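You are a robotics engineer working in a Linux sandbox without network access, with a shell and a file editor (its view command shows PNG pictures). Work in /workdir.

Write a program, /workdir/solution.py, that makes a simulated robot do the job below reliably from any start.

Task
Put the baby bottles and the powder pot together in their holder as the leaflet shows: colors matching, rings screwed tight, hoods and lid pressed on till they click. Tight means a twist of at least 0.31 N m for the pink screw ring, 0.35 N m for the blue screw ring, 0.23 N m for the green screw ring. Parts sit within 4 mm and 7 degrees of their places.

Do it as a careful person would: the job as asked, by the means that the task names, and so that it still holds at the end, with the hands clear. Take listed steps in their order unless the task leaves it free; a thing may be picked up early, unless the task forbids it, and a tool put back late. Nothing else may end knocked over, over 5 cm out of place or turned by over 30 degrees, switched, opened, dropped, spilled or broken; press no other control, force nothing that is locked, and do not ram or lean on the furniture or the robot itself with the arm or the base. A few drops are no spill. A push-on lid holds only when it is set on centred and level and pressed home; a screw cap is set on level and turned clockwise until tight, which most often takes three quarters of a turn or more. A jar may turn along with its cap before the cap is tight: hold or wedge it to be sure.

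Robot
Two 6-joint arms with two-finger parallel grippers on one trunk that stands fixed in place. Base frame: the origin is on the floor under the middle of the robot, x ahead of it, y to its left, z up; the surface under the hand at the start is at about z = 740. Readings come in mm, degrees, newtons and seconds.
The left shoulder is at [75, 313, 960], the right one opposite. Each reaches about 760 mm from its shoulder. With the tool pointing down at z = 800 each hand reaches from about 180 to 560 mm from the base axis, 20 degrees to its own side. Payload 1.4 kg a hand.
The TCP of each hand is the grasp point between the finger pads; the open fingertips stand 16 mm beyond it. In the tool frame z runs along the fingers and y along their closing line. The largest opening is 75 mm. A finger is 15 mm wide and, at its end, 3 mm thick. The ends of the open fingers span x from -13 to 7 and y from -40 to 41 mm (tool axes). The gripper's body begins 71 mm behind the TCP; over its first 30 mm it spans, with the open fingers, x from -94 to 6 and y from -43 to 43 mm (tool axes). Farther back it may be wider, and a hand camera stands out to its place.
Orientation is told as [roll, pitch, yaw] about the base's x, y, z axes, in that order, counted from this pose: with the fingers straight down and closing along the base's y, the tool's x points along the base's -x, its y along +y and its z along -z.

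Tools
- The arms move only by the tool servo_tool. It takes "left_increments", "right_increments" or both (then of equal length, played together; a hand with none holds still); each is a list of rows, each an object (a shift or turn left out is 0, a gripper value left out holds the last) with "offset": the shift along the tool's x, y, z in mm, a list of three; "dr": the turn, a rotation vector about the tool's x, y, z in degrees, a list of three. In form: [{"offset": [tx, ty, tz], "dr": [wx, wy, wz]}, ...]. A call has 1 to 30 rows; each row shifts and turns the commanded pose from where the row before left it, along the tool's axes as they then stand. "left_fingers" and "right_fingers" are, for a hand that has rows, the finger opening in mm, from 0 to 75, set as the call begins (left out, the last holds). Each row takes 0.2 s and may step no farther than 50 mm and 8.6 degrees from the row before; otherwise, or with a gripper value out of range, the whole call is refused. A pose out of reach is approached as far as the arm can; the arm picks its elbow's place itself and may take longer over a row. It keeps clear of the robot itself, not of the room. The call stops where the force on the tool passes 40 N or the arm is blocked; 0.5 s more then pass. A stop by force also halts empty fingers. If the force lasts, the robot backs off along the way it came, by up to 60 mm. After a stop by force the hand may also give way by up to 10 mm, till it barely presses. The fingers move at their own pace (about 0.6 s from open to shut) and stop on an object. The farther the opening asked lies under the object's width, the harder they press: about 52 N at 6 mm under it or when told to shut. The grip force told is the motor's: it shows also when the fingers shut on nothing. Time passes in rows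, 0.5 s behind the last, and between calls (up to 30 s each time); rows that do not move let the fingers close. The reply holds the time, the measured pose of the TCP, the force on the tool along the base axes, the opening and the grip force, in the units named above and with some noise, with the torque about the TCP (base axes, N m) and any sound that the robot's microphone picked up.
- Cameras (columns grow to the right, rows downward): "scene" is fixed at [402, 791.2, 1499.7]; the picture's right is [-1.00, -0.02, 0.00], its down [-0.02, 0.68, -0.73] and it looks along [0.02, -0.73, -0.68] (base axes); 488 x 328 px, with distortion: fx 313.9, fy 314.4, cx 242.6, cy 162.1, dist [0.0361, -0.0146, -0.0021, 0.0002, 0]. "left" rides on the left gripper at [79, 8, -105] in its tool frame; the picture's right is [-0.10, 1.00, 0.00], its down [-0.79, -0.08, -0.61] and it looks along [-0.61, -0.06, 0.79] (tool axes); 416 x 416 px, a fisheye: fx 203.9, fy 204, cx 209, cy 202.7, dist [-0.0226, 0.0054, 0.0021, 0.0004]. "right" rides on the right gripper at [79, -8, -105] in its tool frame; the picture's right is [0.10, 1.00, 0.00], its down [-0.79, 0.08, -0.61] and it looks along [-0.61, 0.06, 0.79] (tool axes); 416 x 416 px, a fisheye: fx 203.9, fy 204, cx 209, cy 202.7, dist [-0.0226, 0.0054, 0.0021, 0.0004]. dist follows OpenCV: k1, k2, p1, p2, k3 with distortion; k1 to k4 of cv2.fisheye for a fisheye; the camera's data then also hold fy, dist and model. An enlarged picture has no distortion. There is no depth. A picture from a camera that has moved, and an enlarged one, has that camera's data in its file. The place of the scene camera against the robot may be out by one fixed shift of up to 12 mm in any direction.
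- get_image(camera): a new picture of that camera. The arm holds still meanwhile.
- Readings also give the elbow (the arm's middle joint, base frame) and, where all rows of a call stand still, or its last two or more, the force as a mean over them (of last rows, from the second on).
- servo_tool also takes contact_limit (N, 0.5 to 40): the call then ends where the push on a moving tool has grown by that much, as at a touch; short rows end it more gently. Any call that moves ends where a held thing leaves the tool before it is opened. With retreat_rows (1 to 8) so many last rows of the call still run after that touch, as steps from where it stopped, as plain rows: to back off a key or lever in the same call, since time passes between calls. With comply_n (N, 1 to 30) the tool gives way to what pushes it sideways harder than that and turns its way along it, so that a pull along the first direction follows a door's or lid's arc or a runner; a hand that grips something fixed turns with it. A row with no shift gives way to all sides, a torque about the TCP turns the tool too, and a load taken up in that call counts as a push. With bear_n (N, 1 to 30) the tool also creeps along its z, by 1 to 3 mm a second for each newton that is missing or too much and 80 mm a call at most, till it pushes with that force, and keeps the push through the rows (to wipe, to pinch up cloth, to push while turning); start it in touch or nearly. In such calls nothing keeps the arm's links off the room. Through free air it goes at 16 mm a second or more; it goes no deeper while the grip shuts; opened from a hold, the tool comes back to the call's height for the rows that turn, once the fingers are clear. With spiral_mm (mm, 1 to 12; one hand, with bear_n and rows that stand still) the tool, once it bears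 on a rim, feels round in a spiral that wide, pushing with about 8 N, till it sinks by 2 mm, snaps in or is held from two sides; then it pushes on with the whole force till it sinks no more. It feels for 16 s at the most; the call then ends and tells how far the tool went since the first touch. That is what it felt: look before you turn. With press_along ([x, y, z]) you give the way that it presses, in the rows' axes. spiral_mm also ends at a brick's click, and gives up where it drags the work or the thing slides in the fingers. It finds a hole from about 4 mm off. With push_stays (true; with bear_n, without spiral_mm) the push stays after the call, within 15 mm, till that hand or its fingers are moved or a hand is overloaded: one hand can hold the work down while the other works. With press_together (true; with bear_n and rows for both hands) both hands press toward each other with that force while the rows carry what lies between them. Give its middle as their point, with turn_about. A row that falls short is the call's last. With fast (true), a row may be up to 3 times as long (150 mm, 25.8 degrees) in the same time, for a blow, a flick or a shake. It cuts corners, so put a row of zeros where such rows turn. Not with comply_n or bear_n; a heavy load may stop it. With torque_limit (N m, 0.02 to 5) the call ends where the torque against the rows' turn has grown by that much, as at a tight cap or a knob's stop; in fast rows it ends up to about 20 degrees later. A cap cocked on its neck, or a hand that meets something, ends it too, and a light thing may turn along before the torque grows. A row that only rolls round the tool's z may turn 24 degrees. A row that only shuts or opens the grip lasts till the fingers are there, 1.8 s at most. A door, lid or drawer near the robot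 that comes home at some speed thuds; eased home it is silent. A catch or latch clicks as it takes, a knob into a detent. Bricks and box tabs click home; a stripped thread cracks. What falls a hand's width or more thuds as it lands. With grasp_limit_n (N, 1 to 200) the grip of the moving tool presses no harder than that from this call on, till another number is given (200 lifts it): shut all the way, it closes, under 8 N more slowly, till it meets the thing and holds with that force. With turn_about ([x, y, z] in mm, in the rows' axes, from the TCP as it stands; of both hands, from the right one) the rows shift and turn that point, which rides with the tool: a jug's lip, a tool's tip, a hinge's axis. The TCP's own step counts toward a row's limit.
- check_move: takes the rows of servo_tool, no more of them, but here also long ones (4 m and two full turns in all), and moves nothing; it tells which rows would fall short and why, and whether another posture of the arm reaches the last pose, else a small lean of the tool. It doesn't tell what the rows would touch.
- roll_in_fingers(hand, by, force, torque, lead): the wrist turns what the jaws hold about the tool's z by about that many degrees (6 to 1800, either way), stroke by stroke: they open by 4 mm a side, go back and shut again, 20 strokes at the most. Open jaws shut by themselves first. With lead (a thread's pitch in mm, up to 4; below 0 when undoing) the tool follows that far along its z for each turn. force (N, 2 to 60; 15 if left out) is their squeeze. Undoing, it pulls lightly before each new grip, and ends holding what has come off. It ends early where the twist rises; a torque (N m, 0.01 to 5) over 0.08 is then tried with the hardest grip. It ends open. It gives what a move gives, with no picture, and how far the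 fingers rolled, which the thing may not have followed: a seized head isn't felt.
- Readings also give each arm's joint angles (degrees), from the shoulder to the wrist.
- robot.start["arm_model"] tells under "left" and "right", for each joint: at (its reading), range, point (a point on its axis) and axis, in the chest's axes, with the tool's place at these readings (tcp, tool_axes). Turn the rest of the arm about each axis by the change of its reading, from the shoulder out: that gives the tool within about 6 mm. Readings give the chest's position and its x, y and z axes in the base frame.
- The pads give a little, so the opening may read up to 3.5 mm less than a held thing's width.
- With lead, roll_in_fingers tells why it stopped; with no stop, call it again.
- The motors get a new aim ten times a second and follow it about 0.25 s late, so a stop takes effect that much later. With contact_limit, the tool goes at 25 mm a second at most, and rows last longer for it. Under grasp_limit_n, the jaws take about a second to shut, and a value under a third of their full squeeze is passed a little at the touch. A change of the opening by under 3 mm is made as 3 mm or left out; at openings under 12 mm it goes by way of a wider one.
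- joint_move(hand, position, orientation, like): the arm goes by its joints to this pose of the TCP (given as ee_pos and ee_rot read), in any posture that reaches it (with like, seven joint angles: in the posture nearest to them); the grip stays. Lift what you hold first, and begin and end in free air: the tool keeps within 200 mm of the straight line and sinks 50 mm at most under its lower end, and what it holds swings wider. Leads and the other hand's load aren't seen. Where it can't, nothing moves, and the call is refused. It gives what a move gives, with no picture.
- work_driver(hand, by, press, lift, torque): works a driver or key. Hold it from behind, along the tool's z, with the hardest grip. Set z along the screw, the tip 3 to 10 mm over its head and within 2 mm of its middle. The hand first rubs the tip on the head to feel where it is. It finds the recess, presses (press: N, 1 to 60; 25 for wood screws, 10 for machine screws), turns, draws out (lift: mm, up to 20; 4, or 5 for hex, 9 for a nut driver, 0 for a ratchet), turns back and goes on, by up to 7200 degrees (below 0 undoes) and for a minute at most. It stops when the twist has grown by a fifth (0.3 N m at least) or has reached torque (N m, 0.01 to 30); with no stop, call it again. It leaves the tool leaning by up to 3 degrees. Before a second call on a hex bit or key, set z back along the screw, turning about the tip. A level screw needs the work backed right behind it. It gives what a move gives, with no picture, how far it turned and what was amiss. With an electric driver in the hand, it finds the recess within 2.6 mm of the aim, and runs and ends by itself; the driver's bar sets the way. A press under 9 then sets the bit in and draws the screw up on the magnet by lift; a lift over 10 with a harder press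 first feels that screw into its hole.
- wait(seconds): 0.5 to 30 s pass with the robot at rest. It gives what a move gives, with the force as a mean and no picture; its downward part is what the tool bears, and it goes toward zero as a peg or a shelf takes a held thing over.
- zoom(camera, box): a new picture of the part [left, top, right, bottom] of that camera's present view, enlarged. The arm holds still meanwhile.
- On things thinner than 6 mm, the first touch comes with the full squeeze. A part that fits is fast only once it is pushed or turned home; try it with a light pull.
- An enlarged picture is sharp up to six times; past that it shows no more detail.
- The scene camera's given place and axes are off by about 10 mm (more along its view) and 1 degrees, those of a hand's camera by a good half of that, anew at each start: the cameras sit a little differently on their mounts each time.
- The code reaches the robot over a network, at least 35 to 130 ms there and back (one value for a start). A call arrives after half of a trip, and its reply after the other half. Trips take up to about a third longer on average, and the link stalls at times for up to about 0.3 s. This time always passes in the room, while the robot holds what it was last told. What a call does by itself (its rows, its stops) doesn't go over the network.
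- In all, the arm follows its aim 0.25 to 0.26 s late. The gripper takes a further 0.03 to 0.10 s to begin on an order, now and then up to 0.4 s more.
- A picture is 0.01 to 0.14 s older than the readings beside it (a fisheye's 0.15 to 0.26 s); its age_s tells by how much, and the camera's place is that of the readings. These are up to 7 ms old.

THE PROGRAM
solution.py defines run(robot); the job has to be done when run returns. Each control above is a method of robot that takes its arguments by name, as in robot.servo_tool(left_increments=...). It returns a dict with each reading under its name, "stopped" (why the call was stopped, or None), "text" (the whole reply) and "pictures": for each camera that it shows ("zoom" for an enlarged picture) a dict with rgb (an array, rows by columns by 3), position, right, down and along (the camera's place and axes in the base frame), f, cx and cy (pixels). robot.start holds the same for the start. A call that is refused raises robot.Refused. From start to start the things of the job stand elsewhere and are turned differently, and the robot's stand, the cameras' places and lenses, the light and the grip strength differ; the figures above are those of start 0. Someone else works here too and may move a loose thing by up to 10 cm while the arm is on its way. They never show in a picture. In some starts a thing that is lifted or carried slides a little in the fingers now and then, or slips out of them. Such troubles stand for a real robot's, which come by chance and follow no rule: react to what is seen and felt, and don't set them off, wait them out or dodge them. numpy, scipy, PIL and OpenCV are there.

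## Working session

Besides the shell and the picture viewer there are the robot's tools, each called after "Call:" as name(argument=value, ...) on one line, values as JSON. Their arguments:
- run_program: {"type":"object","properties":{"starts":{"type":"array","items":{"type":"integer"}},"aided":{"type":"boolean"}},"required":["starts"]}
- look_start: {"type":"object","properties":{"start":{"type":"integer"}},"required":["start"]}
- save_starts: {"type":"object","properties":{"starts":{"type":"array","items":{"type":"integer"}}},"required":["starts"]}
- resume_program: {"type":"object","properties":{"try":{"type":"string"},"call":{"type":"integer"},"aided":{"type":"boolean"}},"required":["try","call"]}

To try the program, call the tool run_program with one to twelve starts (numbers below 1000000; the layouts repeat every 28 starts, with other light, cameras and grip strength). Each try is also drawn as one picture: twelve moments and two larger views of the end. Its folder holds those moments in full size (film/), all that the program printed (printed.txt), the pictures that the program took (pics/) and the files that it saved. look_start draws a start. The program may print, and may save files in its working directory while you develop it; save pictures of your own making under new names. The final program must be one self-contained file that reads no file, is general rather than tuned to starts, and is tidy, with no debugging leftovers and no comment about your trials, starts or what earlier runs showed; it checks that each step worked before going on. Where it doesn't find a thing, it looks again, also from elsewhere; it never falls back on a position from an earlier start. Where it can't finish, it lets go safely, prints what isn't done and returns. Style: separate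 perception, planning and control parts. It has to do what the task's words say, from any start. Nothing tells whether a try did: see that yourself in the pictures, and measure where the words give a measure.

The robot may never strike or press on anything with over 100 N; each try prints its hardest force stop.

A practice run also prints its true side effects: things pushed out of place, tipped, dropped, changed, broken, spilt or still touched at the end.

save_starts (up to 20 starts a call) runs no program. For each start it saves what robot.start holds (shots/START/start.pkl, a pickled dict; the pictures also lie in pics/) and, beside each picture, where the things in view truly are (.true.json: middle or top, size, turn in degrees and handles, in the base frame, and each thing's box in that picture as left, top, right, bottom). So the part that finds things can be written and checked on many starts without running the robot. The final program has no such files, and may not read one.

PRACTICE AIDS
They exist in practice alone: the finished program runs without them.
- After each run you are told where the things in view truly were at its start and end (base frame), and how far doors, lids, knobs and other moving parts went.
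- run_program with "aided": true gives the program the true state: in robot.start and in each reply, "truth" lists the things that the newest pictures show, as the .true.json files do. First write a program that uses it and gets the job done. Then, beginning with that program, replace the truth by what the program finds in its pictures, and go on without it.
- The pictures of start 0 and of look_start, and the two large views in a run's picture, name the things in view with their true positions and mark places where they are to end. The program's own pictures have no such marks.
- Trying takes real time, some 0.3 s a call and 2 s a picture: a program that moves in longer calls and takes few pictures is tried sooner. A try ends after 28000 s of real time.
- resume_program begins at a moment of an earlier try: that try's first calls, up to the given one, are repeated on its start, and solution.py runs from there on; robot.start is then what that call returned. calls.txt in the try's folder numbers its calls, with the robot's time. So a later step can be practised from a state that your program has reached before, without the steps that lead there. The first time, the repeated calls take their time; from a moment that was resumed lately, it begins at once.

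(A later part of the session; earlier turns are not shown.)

```bash
cd /workdir; wc -l src/*.py exp/*.py; cat src/j_job.py
```

```text
   206 src/a_geometry.py
   260 src/b_models.py
   296 src/c_vision.py
    93 src/d_calibration.py
   208 src/e_search.py
   119 src/f_room.py
   133 src/g_closeup.py
   486 src/h_plan.py
   204 src/i_control.py
   576 src/j_job.py
   106 exp/common.py
    34 exp/e1.py
    15 exp/e2.py
    20 exp/e3.py
    36 exp/e4.py
    20 exp/e5.py
    24 exp/e6.py
    15 exp/fr.py
    23 exp/p1.py
    53 exp/p2.py
    36 exp/p3.py
    10 exp/p4.py
   131 exp/z_log.py
    21 exp/zcheck.py
    57 exp/zring.py
     3 exp/zstrip.py
    59 exp/zt.py
    18 exp/zz.py
  3262 total


# =============================================================================
# The job
# =============================================================================

# Where a hand looks from in a survey: its bearing and reach from the arm's base, its height, lean and roll.
SURVEY = ((0, 260, 1000, 8, 0), (20, 250, 1000, 8, 70), (35, 300, 1015, 14, 0), (22, 470, 1025, 24, -70),
          (15, 470, 1025, 24, 80), (0, 460, 1025, 20, 0), (-15, 470, 1025, 24, -80), (-22, 470, 1025, 24, 70),
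          (-35, 300, 1015, 14, 0), (-20, 250, 1000, 8, -70))
FINGER_REGION = [95, 115, 325, 345]
TIGHT = {"pink": 0.31, "blue": 0.35, "green": 0.23}
TORQUE_FACTOR = 2.2   # a ring gives a little after it is let go
LEAST_TWIST = 13.0   # how far a ring turns on from where its bottle began to turn along
THREAD = 860.0   # how far a ring is turned to be sure that it is down
PUSH_ON = ("hood", "lid")
ATTEMPTS = 5
MOST_STEPS = 110


def survey_joints(hand, bearing, reach, height, lean, roll):
    position = flat(arm_base(hand)) + reach * direction(bearing) + height * Z
    return inverse_kinematics(hand, pose(position, tool_rotation(bearing, lean) @ about(2, roll)))


def parking_pose(hand):
    return pose([230.0, 470.0 * SIDE[hand], 1000.0], tool_rotation(35.0 * SIDE[hand], 0.0))


def attempt(action, *arguments):
    try:
        action(*arguments)
    except Mishap as mishap:
        print(f"{action.__name__.replace('_', ' ')}: {mishap}")


class Job:
    """Takes the leaflet's steps one by one, and looks at or feels the outcome of each.

    fast holds the feeders that are tight and the hoods and lid that have clicked. unsure is set when things
    may lie elsewhere than is known; doubted are parts that may no longer be on their stacks.
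    """

    def __init__(self, robot):
        self.body = Body(robot)
        self.arms = self.body.arms
        self.parts, self.doubted, self.fast = [], [], set()
        self.planner = self.hold = None
        self.failures, self.hops = Counter(), Counter()
        self.surveys, self.unsure, self.holder_set = 0, False, False

    @property
    def missing(self):
        return lacking(self.parts, self.planner.stacks if self.planner else STACKS)

    # ----- Looking -----

    def fit_cameras(self):
        """Finds how the cameras sit on the hands, from pictures of the fingers."""
        self.body.move({hand: [survey_joints(hand, *SURVEY[0])] for hand in SIDE})
        shots = {hand: [] for hand in SIDE}
        for opening in (WIDEST, 24.0):
            self.body.play(dict.fromkeys(SIDE, 3 * [pose()]), left_fingers=opening, right_fingers=opening)
            for hand, arm in self.arms.items():
                shots[hand].append((arm.enlarged(FINGER_REGION), arm.opening))
        for hand, arm in self.arms.items():
            arm.model.mount = fit_mount(arm.model.mount, shots[hand])

    def survey(self):
        """Wide pictures of the whole table, from other places each time."""
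        pictures, swing, way = [], 5.0 * (self.surveys % 3 - 3 * (self.surveys % 3 == 2)), (-1) ** self.surveys
        self.surveys += 1
        for bearing, reach, height, lean, roll in SURVEY:
            routes = {hand: [survey_joints(hand, bearing + swing, reach, height, lean, way * roll)] for hand in SIDE}
            if self.body.move(routes, left_fingers=4, right_fingers=4) not in (None, FELL_SHORT):
                raise Mishap("an arm was stopped while looking round")
            pictures += [arm.picture() for arm in self.arms.values()]
        return pictures

    def take_stock(self):
        pictures = [Picture(self.body.reply["pictures"][hand], arm) for hand, arm in self.arms.items()]
        self.fit_cameras()
        for picture in pictures:
            picture.locate()
        while self.missing and self.surveys < 2 or not self.parts and self.surveys < 4:
            pictures += self.survey()
            found = take_stock(pictures)
            self.parts[:] = found if any(part.kind == "well" for part in found) else []
        if not self.parts:
            raise Mishap("the holder was not found")
        for part in self.parts:
            part.pose = grounded(part)
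        models = {hand: arm.model for hand, arm in self.arms.items()}
        self.planner = Planner(models, Room(pictures, self.parts), self.parts)

    def look_round(self):
        """Looks over the whole table again for parts that have moved or fallen."""
        for arm in self.arms.values():
            self.park(arm)
        pictures = self.survey()
        for picture in pictures:
            review(picture, self.parts, [])
        for part in [p for p in self.parts if p.loose]:
            if len(cross_check(pictures, [part], self.planner.others(part))) < 2:
                self.parts.remove(part)
        known = [part for part in self.parts if part not in self.doubted]
        for part in seek(pictures, lacking(known, self.planner.stacks), known, True):
            if any(length(flat(p.centre - part.centre)) < 20 for p in self.doubted):
                continue
            if (part.kind, part.colour) not in self.missing:
                self.parts.remove(next(p for p in self.doubted if p.name == part.name and p in self.parts))
            self.parts.append(part.at(grounded(part)))
        self.unsure, self.doubted = False, []

    def glance(self, arm):
        """Follows what has moved within the hand's view; tells how far the holder has."""
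        carried = self.carried()
        before = np.array([well.foot for well in self.planner.wells])
        review(arm.picture(), self.parts, carried)
        moved = length(np.array([well.foot for well in self.planner.wells]) - before).max()
        self.holder_set &= moved < 30
        return moved

    def carried(self):
        """The parts in the hand, with their poses brought up to date."""
        if self.hold is None:
            return []
        load = self.planner.moving_with(self.hold.part)
        shift_all(load, self.arms[self.hold.hand].tool @ self.hold.inside @ inverse(self.hold.part.pose))
        return load

    def look_at(self, arm, part):
        """The part as it is seen from close by."""
        sighting = judge(arm.close_up([part], 16), part, 12.0, self.planner.others(part), 2.0)
        if sighting.score < 0.35:
            self.unsure = True
            raise Mishap("it is not where it was seen before")
        return sighting.part

    def look_at_held(self, arm):
        hold = self.hold
        self.carried()
        found, score = fit_held(arm.close_up([hold.part], 12), hold.part, self.planner.others(hold.part))
        if score > 0.3:
            hold.inside = inverse(arm.tool) @ found.pose

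    def look_at_stack(self, arm, stack):
        """Where a stack's foot would be under its top, as that is seen from close by; None if it is not seen."""
        self.carried()
        bare = stack[-1].kind in ("well", "bottle")
        shown = stack if bare else stack[1:]
        picture, others = arm.close_up(shown, 12), self.planner.others(*shown)
        fit = fit_parts(picture, shown, 10.0, (10, 10, 2.0), 0.0 if bare else (1.5, 1.5, 0), others)
        top = shown[-1].at(fit.motion @ shown[-1].pose)
        there = fit.quality > 0.25 and (bare or overlap(picture, top, others) > 0.3)
        return stack[0].foot + top.centre - shown[-1].centre if there else None

    def doubt(self, stack):
        self.unsure, self.doubted = True, stack[1:]
        return Mishap(f"the {stack[-1].name} is not where it was seen before")

    # ----- Moving -----

    def park(self, arm):
        if length((arm.tool - parking_pose(arm.hand))[:3, 3]) > 25:
            self.follow(arm, parking_pose(arm.hand), arm.opening)

    def travel(self, arm, tool, opening=None):
        """Takes the tool through the air to a pose, with the other arm out of the way."""
        for other in self.arms.values():
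            if other is not arm:
                self.park(other)
        self.follow(arm, tool, opening)

    def follow(self, arm, tool, opening):
        hold = self.hold if self.hold and self.hold.hand == arm.hand else None
        obstacles = self.planner.others(*self.carried()) if hold else self.parts
        level = hold and hold.part.kind != "vent" and min(hold.part.axis[2], (tool @ hold.inside)[2, 2]) > 0.9
        upright = hold.inside[:3, 2] if level else None
        route = self.planner.route(arm.hand, arm.q, arm.model.joints(tool), max(opening or 0, arm.opening), obstacles,
                                   hold.skin if hold else np.zeros((0, 3)), upright)
        fingers = {} if hold else {arm.hand + "_fingers": float(np.clip(opening, 0, WIDEST))}
        self.check(arm, arm.move(route, 30.0 if hold else 42.0, **fingers))

    def check(self, arm, stopped=None):
        """Makes sure that a move has met nothing and that the hand still holds what it held."""
        if self.hold and self.hold.hand == arm.hand and arm.opening < 0.5 * self.hold.handling.width:
            self.carried()
            self.hold.part.pose = self.hold.origin
            self.hold, self.unsure = None, True
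            raise Mishap("it slipped out of the fingers")
        if stopped:
            self.unsure = True
            raise Mishap(f"the {arm.hand} arm was stopped")

    def rise(self, arm, height, **options):
        """Takes the tool straight up or down, as far as the arm reaches."""
        tools = shifted(arm.tool, np.linspace(0, height, 6)[:, None] * Z)
        reached = np.flatnonzero(joint_room(arm.model.joints(tools)) > -1)
        if len(reached) and reached[-1]:
            stopped = arm.line(tools[reached[-1]], **options)
            self.check(arm, None if options else stopped)

    def release(self, arm, height):
        opening = self.hold.handling.opening
        self.hold = None
        arm.open(opening)
        self.rise(arm, height)

    # ----- Taking and setting down -----

    def take(self, arm, carry):
        """Grips a part and lifts it. Tells False, with nothing touched, if things have moved since the plan."""
        part, handling, height = carry.part, carry.handling, approach_height(carry.part)
        planned = part.frame @ carry.grasp
        self.travel(arm, shifted(planned, height * Z), handling.opening)
        self.glance(arm)
        if length((part.frame @ carry.grasp - planned)[:3, 3]) > 30:
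            return False
        seen = self.look_at(arm, part)
        shift_all(self.planner.moving_with(part), grounded(seen) @ inverse(part.pose))
        if not self.planner.still_fits(carry):
            return False
        tool = seen.frame @ carry.grasp
        self.check(arm, arm.line(shifted(tool, 0.7 * height * Z), tool, speed=14.0))
        if length((arm.tool - tool)[:3, 3]) > 7:
            raise Mishap("the hand does not get to it")
        arm.centre(np.zeros(3), tool[:3, 3], 1.8)
        arm.shut(handling.force)
        if abs(arm.opening - handling.width) > (8 if part.shape.soft else 4):
            arm.open(handling.opening)
            self.rise(arm, height)
            raise Mishap("the fingers did not get hold of it")
        inside = inverse(arm.tool) @ seen.frame
        inside = shifted(inside, -(inverse(arm.tool) @ tool)[1, 3] * Y)
        self.hold, part.well = Hold(arm.hand, part, handling, inside, inside, part.pose), None
        self.rise(arm, height)
        return True

    def lay_down(self, arm, end):
        """Puts what the hand holds on the table."""
        hold = self.hold
        self.check(arm, arm.line(shifted(end, 25 * Z), shifted(end, 2.5 * Z), speed=12.0))
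        if hold.handling.force > 24:
            arm.bear(4, 4 * [pose()])
        rest = hold.part.at(arm.tool @ hold.inside)
        rest.pose = shifted(rest.frame, (TABLE - rest.at(rest.frame).skin[:, 2].min()) * Z)
        shift_all(self.carried(), rest.pose @ inverse(hold.part.pose))
        self.release(arm, approach_height(rest))

    def relay(self, arm, goal):
        """Brings what the hand holds to a resting place."""
        for look in (True, False):
            end = self.planner.stance(self.hold, goal, arm.tool)
            if end is None:
                raise Mishap("there is no room to put it down")
            if look:
                self.travel(arm, shifted(end, 45 * Z))
                self.glance(arm)
                if goal.kind != "well":
                    self.look_at_held(arm)
        self.travel(arm, shifted(end, 40 * Z))
        self.lay_down(arm, end)

    def seat_stance(self, arm, well):
        end = self.planner.stance(self.hold, self.hold.part.seated(well), arm.tool)
        if end is None:
            raise Mishap("its place can't be reached")
        return end

    def sight_seat(self, arm, well):
        """Looks at the held part and at its stack; tells the tool's pose at the seat and the seat's place."""
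        hold, stack, tried = self.hold, self.planner.stack(well), []
        for _ in range(4):
            hover = shifted(self.seat_stance(arm, well), hold.handling.lift * Z)
            tried.append(self.planner.viewpoint(hold, hover, stack[-1], tried))
            self.travel(arm, tried[-1])
            if self.glance(arm) > 25:
                continue
            self.look_at_held(arm)
            foot = self.look_at_stack(arm, stack)
            if foot is not None:
                end = shifted(self.seat_stance(arm, well), foot - well.foot)
                return end, apply(end, hold.inside[:3, 3])
        raise self.doubt(stack)

    def lower_on(self, arm, end, seat):
        """Lowers the held part onto its seat; tells if it has got there."""
        hold, handling, kind = self.hold, self.hold.handling, self.hold.part.kind
        self.travel(arm, shifted(end, handling.lift * Z))
        self.check(arm, arm.line(shifted(end, handling.gate * Z), speed=10.0))
        arm.centre(apply(hold.inside, hold.part.shape.centre * (kind == "vent")), seat, 1.0)
        touch = kind not in ("vent", "teat")
        arm.line(shifted(end, (1.0 + touch) * Z), speed=6.0, contact_limit=16)
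        self.check(arm)
        if touch:
            arm.bear(5, 6 * [pose()])
            if (arm.tool @ hold.inside)[2, 3] > seat[2] + 4:
                arm.bear(8, 4 * [pose()], spiral_mm=4)
        else:
            self.look_at_held(arm)
        there = arm.tool @ hold.inside
        return there[2, 3] - seat[2] < handling.leeway and angle_between(there[:3, 2], Z) < 12

    def clicked(self, heard):
        """Whether there has been a click since that many sounds were heard."""
        return any("snap" in sound or "click" in sound for sound in self.body.sounds[heard:])

    def press(self, arm, heard):
        """Presses down ever harder, till there is a click; tells if there was one."""
        for force in (16, 24, 30, 30):
            if not self.clicked(heard):
                arm.bear(force, 9 * [pose()])
        return self.clicked(heard)

    def seat(self, arm, well):
        """Sets what the hand holds in its place, and presses it home if it is a hood or the lid."""
        part, lift, heard = self.hold.part, self.hold.handling.lift, len(self.body.sounds)
        for _ in range(3):
            end, seat = self.sight_seat(arm, well)
            if self.lower_on(arm, end, seat) or part.kind in PUSH_ON and self.clicked(heard):
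                break
            self.rise(arm, lift)
        else:
            raise Mishap("it does not go into its place")
        if part.kind in PUSH_ON and self.press(arm, heard):
            self.fast.add(part)
        part.pose, part.well = part.seated(well).pose, well
        self.release(arm, max(lift, 50.0))
        if part.kind not in PUSH_ON or part not in self.fast:
            self.inspect(arm, part, seat - HANDLING["vent"].early * (part.kind == "vent") * Z)

    def inspect(self, arm, part, seat):
        """Makes sure that a part sits on its seat; one that does not counts as loose again."""
        expected = part.at(pose(seat))
        found, score = fit_seated(arm.close_up([expected], 16), expected, self.planner.others(part))
        miss = (found.centre - expected.centre) / (2.0 if part.kind == "vent" else 1.0)
        askew = angle_between(found.axis, Z) > (16 if part.kind == "vent" else 8)
        high = miss[2] > HANDLING[part.kind].leeway + 2 and part.kind != "ring"   # screwing will show that
        if score > 0.35 and length(flat(miss)) < 6 and not high and not askew:
            return
        self.hops[part] += 1
        part.pose, part.well = shifted(found.pose, flat(part.foot - seat)), None
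        self.unsure |= score < 0.35
        raise Mishap("it does not sit right")

    def carry(self, carry):
        arm = self.arms[carry.hand]
        if not self.take(arm, carry):
            self.failures[carry.part.name] += 0.4
        elif carry.goal.well:
            self.seat(arm, carry.goal.well)
        else:
            self.hops[carry.part] += 1
            self.relay(arm, carry.goal)
            self.holder_set |= carry.part.kind == "well"

    # ----- Screwing and pressing -----

    def screw(self, arm, stroke):
        """One stroke: grips the ring and turns it under a push."""
        arm.shut(HANDLING["ring"].force)
        steps, _ = arm.steps(arm.model.joints(stroke[1:]), 47.0)
        self.check(arm, arm.bear(16, 4 * [pose()] + steps))
        arm.open(HANDLING["ring"].opening)

    def screw_down(self, ring):
        """Turns a ring till the bottle turns along in its well; from then on the stack is one feeder."""
        hand, stroke = self.planner.stroke(ring)
        arm, handling, stack = self.arms[hand], HANDLING["ring"], self.planner.stack(ring.well)
        self.travel(arm, shifted(stroke[0], handling.lift * Z), handling.opening)
        if self.glance(arm) > 20:
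            return
        seen, score = fit_tilted(arm.close_up([ring], 12), ring.at(shifted(ring.pose, 4 * Z)),
                                 self.planner.others(ring), 10.0, (10, 10, 3), 0.0)
        if score < 0.35:
            raise self.doubt(stack)
        stroke = shifted(self.planner.stroke(ring, [hand])[1], flat(seen.foot - ring.foot))
        self.travel(arm, shifted(stroke[0], handling.lift * Z), handling.opening)
        self.check(arm, arm.line(stroke[0], speed=14.0))
        for count in range(int(np.ceil(THREAD / (10 * len(stroke) - 10)))):
            if count:
                self.check(arm, arm.move(arm.model.joints(stroke[::-1]), 47.0))
            self.screw(arm, stroke)
        self.rise(arm, handling.lift)
        self.parts[:] = self.planner.others(*stack[1:]) + [Part("feeder", ring.colour, pose()).seated(ring.well)]
        self.planner.stacks[ring.colour] = ("feeder", "hood")

    def steady(self, helper, grip):
        """The second hand looks at the feeder that the first one holds, and grips its body."""
        feeder, = self.carried()
        self.check(helper, helper.line(grip @ pose(-60 * Z), speed=20.0))
        seen, score = fit_tilted(helper.close_up([feeder], 12), feeder, self.planner.others(feeder), 14.0, 8, 2.0)
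        if score < 0.3:
            raise Mishap("the second hand does not see it")
        grip = shifted(grip, apply(seen.pose, STEADYING.height * Z) - apply(grip, STEADYING.depth * Z))
        self.check(helper, helper.line(grip @ pose(-40 * Z), grip, speed=10.0))
        helper.centre(np.zeros(3), grip[:3, 3], 1.8)
        helper.shut(STEADYING.force)
        if abs(helper.opening - STEADYING.width) > 4:
            raise Mishap("the second hand did not get hold of it")

    def twist(self, arm, helper):
        """Turns the ring of a steadied feeder till that takes well over the torque asked for; tells if it did.

        A ring binds unless it is pushed onto its bottle, so an early stop is tried again under a harder push.
        """
        hold, first, turned = self.hold, arm.tool, 0.0
        self.body.play({helper.hand: 2 * [pose(10 * hold.part.axis @ helper.tool[:3, :3])]})
        for push in (18, 24, 30):
            spins = about(2, np.linspace(0, turned - TWIST, 7)[1:])
            route = arm.model.joints(arm.tool @ hold.inside @ pose(rotation=spins) @ inverse(hold.inside))
            steps, _ = arm.steps(route[:np.argmin(np.r_[joint_room(route) > -1, False])], 19.0)
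            stopped = arm.bear(push, 10 * [pose()] + steps, -hold.inside[:3, 2],
                               torque_limit=TORQUE_FACTOR * TIGHT[hold.part.colour])
            turned = -turn_vector(first[:3, :3].T @ arm.tool[:3, :3]) @ hold.inside[:3, 2]
            if "torque" not in (stopped or ""):
                return False
            if turned > LEAST_TWIST:
                break
        return True

    def tighten(self, feeder):
        """Lifts a feeder out of its well, tightens its ring between both hands and puts it back."""
        well, carry = feeder.well, self.planner.lifting(feeder)
        arm, helper = self.arms[carry.hand], self.arms[OTHER[carry.hand]]
        if carry.part is not feeder:
            return self.carry(carry)
        if not self.take(arm, carry):
            raise Mishap("it has moved")
        self.look_at_held(arm)
        tool, grip = self.planner.meeting(self.hold)
        self.travel(arm, tool)
        self.look_at_held(arm)
        self.follow(helper, grip @ pose(-STAND_OFF * Z), WIDEST)
        try:
            self.steady(helper, grip)
            if self.twist(arm, helper):
                self.fast.add(feeder)
        finally:
            helper.open(WIDEST)
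            helper.line(grip @ pose(-STAND_OFF * Z), speed=20.0)
            arm.command = helper.command = None
        self.seat(arm, well)
        if feeder not in self.fast:
            raise Mishap("it does not get tight")

    def press_home(self, part):
        """Presses on the top of a hood or lid that has not clicked yet; if that fails, it is to be set on anew."""
        hand, tool = self.planner.touch(part)
        arm, heard = self.arms[hand], len(self.body.sounds)
        self.travel(arm, shifted(tool, 40 * Z), 0.0)
        if self.glance(arm) > 20:
            return
        seat = self.look_at_stack(arm, [part.well, part])
        if seat is None:
            raise self.doubt([part.well, part])
        tool = shifted(self.planner.touch(part)[1], flat(seat - part.well.foot))
        self.check(arm, arm.line(shifted(tool, 6 * Z), speed=12.0))
        clicked = self.press(arm, heard)
        self.rise(arm, 40.0)
        if not clicked:
            part.well = None
            raise Mishap("it does not click")
        self.fast.add(part)

    # ----- The steps in their order -----

    def done(self, part):
        return not part.loose and (part in self.fast or part.kind not in PUSH_ON + ("ring", "feeder"))

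    def next_part(self):
        """The first part in the leaflet's order that is not done and whose stack is ready for it."""
        ready = []
        for part in self.parts:
            if self.done(part) or self.failures[part.name] >= ATTEMPTS * (2 if part.kind in ("vent", "teat") else 1):
                continue
            well = part.well or self.planner.well_for(part)
            below = [p for p in self.planner.stack(well)[1:] if p is not part and self.done(p)]
            if len(below) == self.planner.stacks[well.colour].index(part.kind):
                ready.append(part)
        return min(ready, default=None,
                   key=lambda p: (STEPS.index(p.kind), p.loose, -self.hops[p], strain(p.centre).min()))

    def prepare(self):
        """The carry that has to come before the holder is filled, if there is one."""
        if any(part.well for part in self.parts) or self.failures["holder"] >= ATTEMPTS:
            self.planner.site = self.planner.wells
            return None
        carry = None if self.holder_set else self.planner.holder_carry()
        if carry is None:
            self.holder_set, self.planner.site = True, self.planner.wells
        return carry or self.planner.rescue()

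    def step(self):
        """Takes the next step; tells False when there is none left."""
        name = "holder"
        for arm in self.arms.values():
            arm.command = None
        try:
            if self.unsure:
                self.look_round()
            carry = self.prepare()
            if carry is None:
                part = self.next_part()
                if part is None:
                    self.unsure = bool(self.missing) and self.surveys < 6
                    return self.unsure
                name = part.name
                if not part.loose:
                    {"ring": self.screw_down, "feeder": self.tighten}.get(part.kind, self.press_home)(part)
                    return True
                carry = self.planner.next_carry(part, self.hops[part])
            self.carry(carry)
        except Mishap as mishap:
            print(f"{name}: {mishap}")
            self.failures[name] += 1
            self.let_go()
        return True

    def put_away(self, arm):
        end = self.planner.refuge(self.hold, arm.tool)
        if end is None:
            raise Mishap("there is no room to put it down")
        self.travel(arm, shifted(end, 40 * Z))
        self.lay_down(arm, end)

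    def put_aside(self, arm):
        """Takes what the hand holds, as it hangs there, over a free place and lowers it."""
        self.carried()
        for ways in itertools.islice(self.planner.resting_places(self.hold.part), 40):
            tool = shifted(arm.tool, flat(ways[0].centre - self.hold.part.centre)) if ways else None
            if ways and joint_room(arm.model.joints(tool)) > 5:
                self.travel(arm, tool)
                break
        self.put_down_here(arm)

    def put_down_here(self, arm):
        """Lowers what the hand holds till it touches something."""
        self.rise(arm, TABLE - min(part.skin[:, 2].min() for part in self.carried()), contact_limit=8)
        self.unsure = True
        self.release(arm, 60.0)

    def withdraw(self, arm):
        self.hold = None
        if arm.tool[2, 3] < TABLE + 190:
            if arm.reading("grasp_force") > 2:
                arm.open(min(arm.opening + 14, WIDEST))
            self.rise(arm, 55.0)

    def let_go(self):
        """Puts down whatever a hand holds and takes the hands clear of the parts."""
        for remedy in (self.put_away, self.put_aside, self.put_down_here):
            if self.hold:
                attempt(remedy, self.arms[self.hold.hand])
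        for arm in self.arms.values():
            attempt(self.withdraw, arm)

    def assemble(self):
        self.take_stock()
        for _ in range(MOST_STEPS):
            if not self.step():
                break
        for arm in self.arms.values():
            attempt(self.park, arm)

    def report(self):
        undone = [f"{colour} {kind} (not found)" for kind, colour in self.missing]
        undone += [part.name for part in self.parts if not self.done(part)]
        print("Not done: " + ", ".join(undone) if undone else "All parts are in their places, tight and clicked.")


def run(robot):
    job = Job(robot)
    attempt(job.assemble)
    job.report()
```

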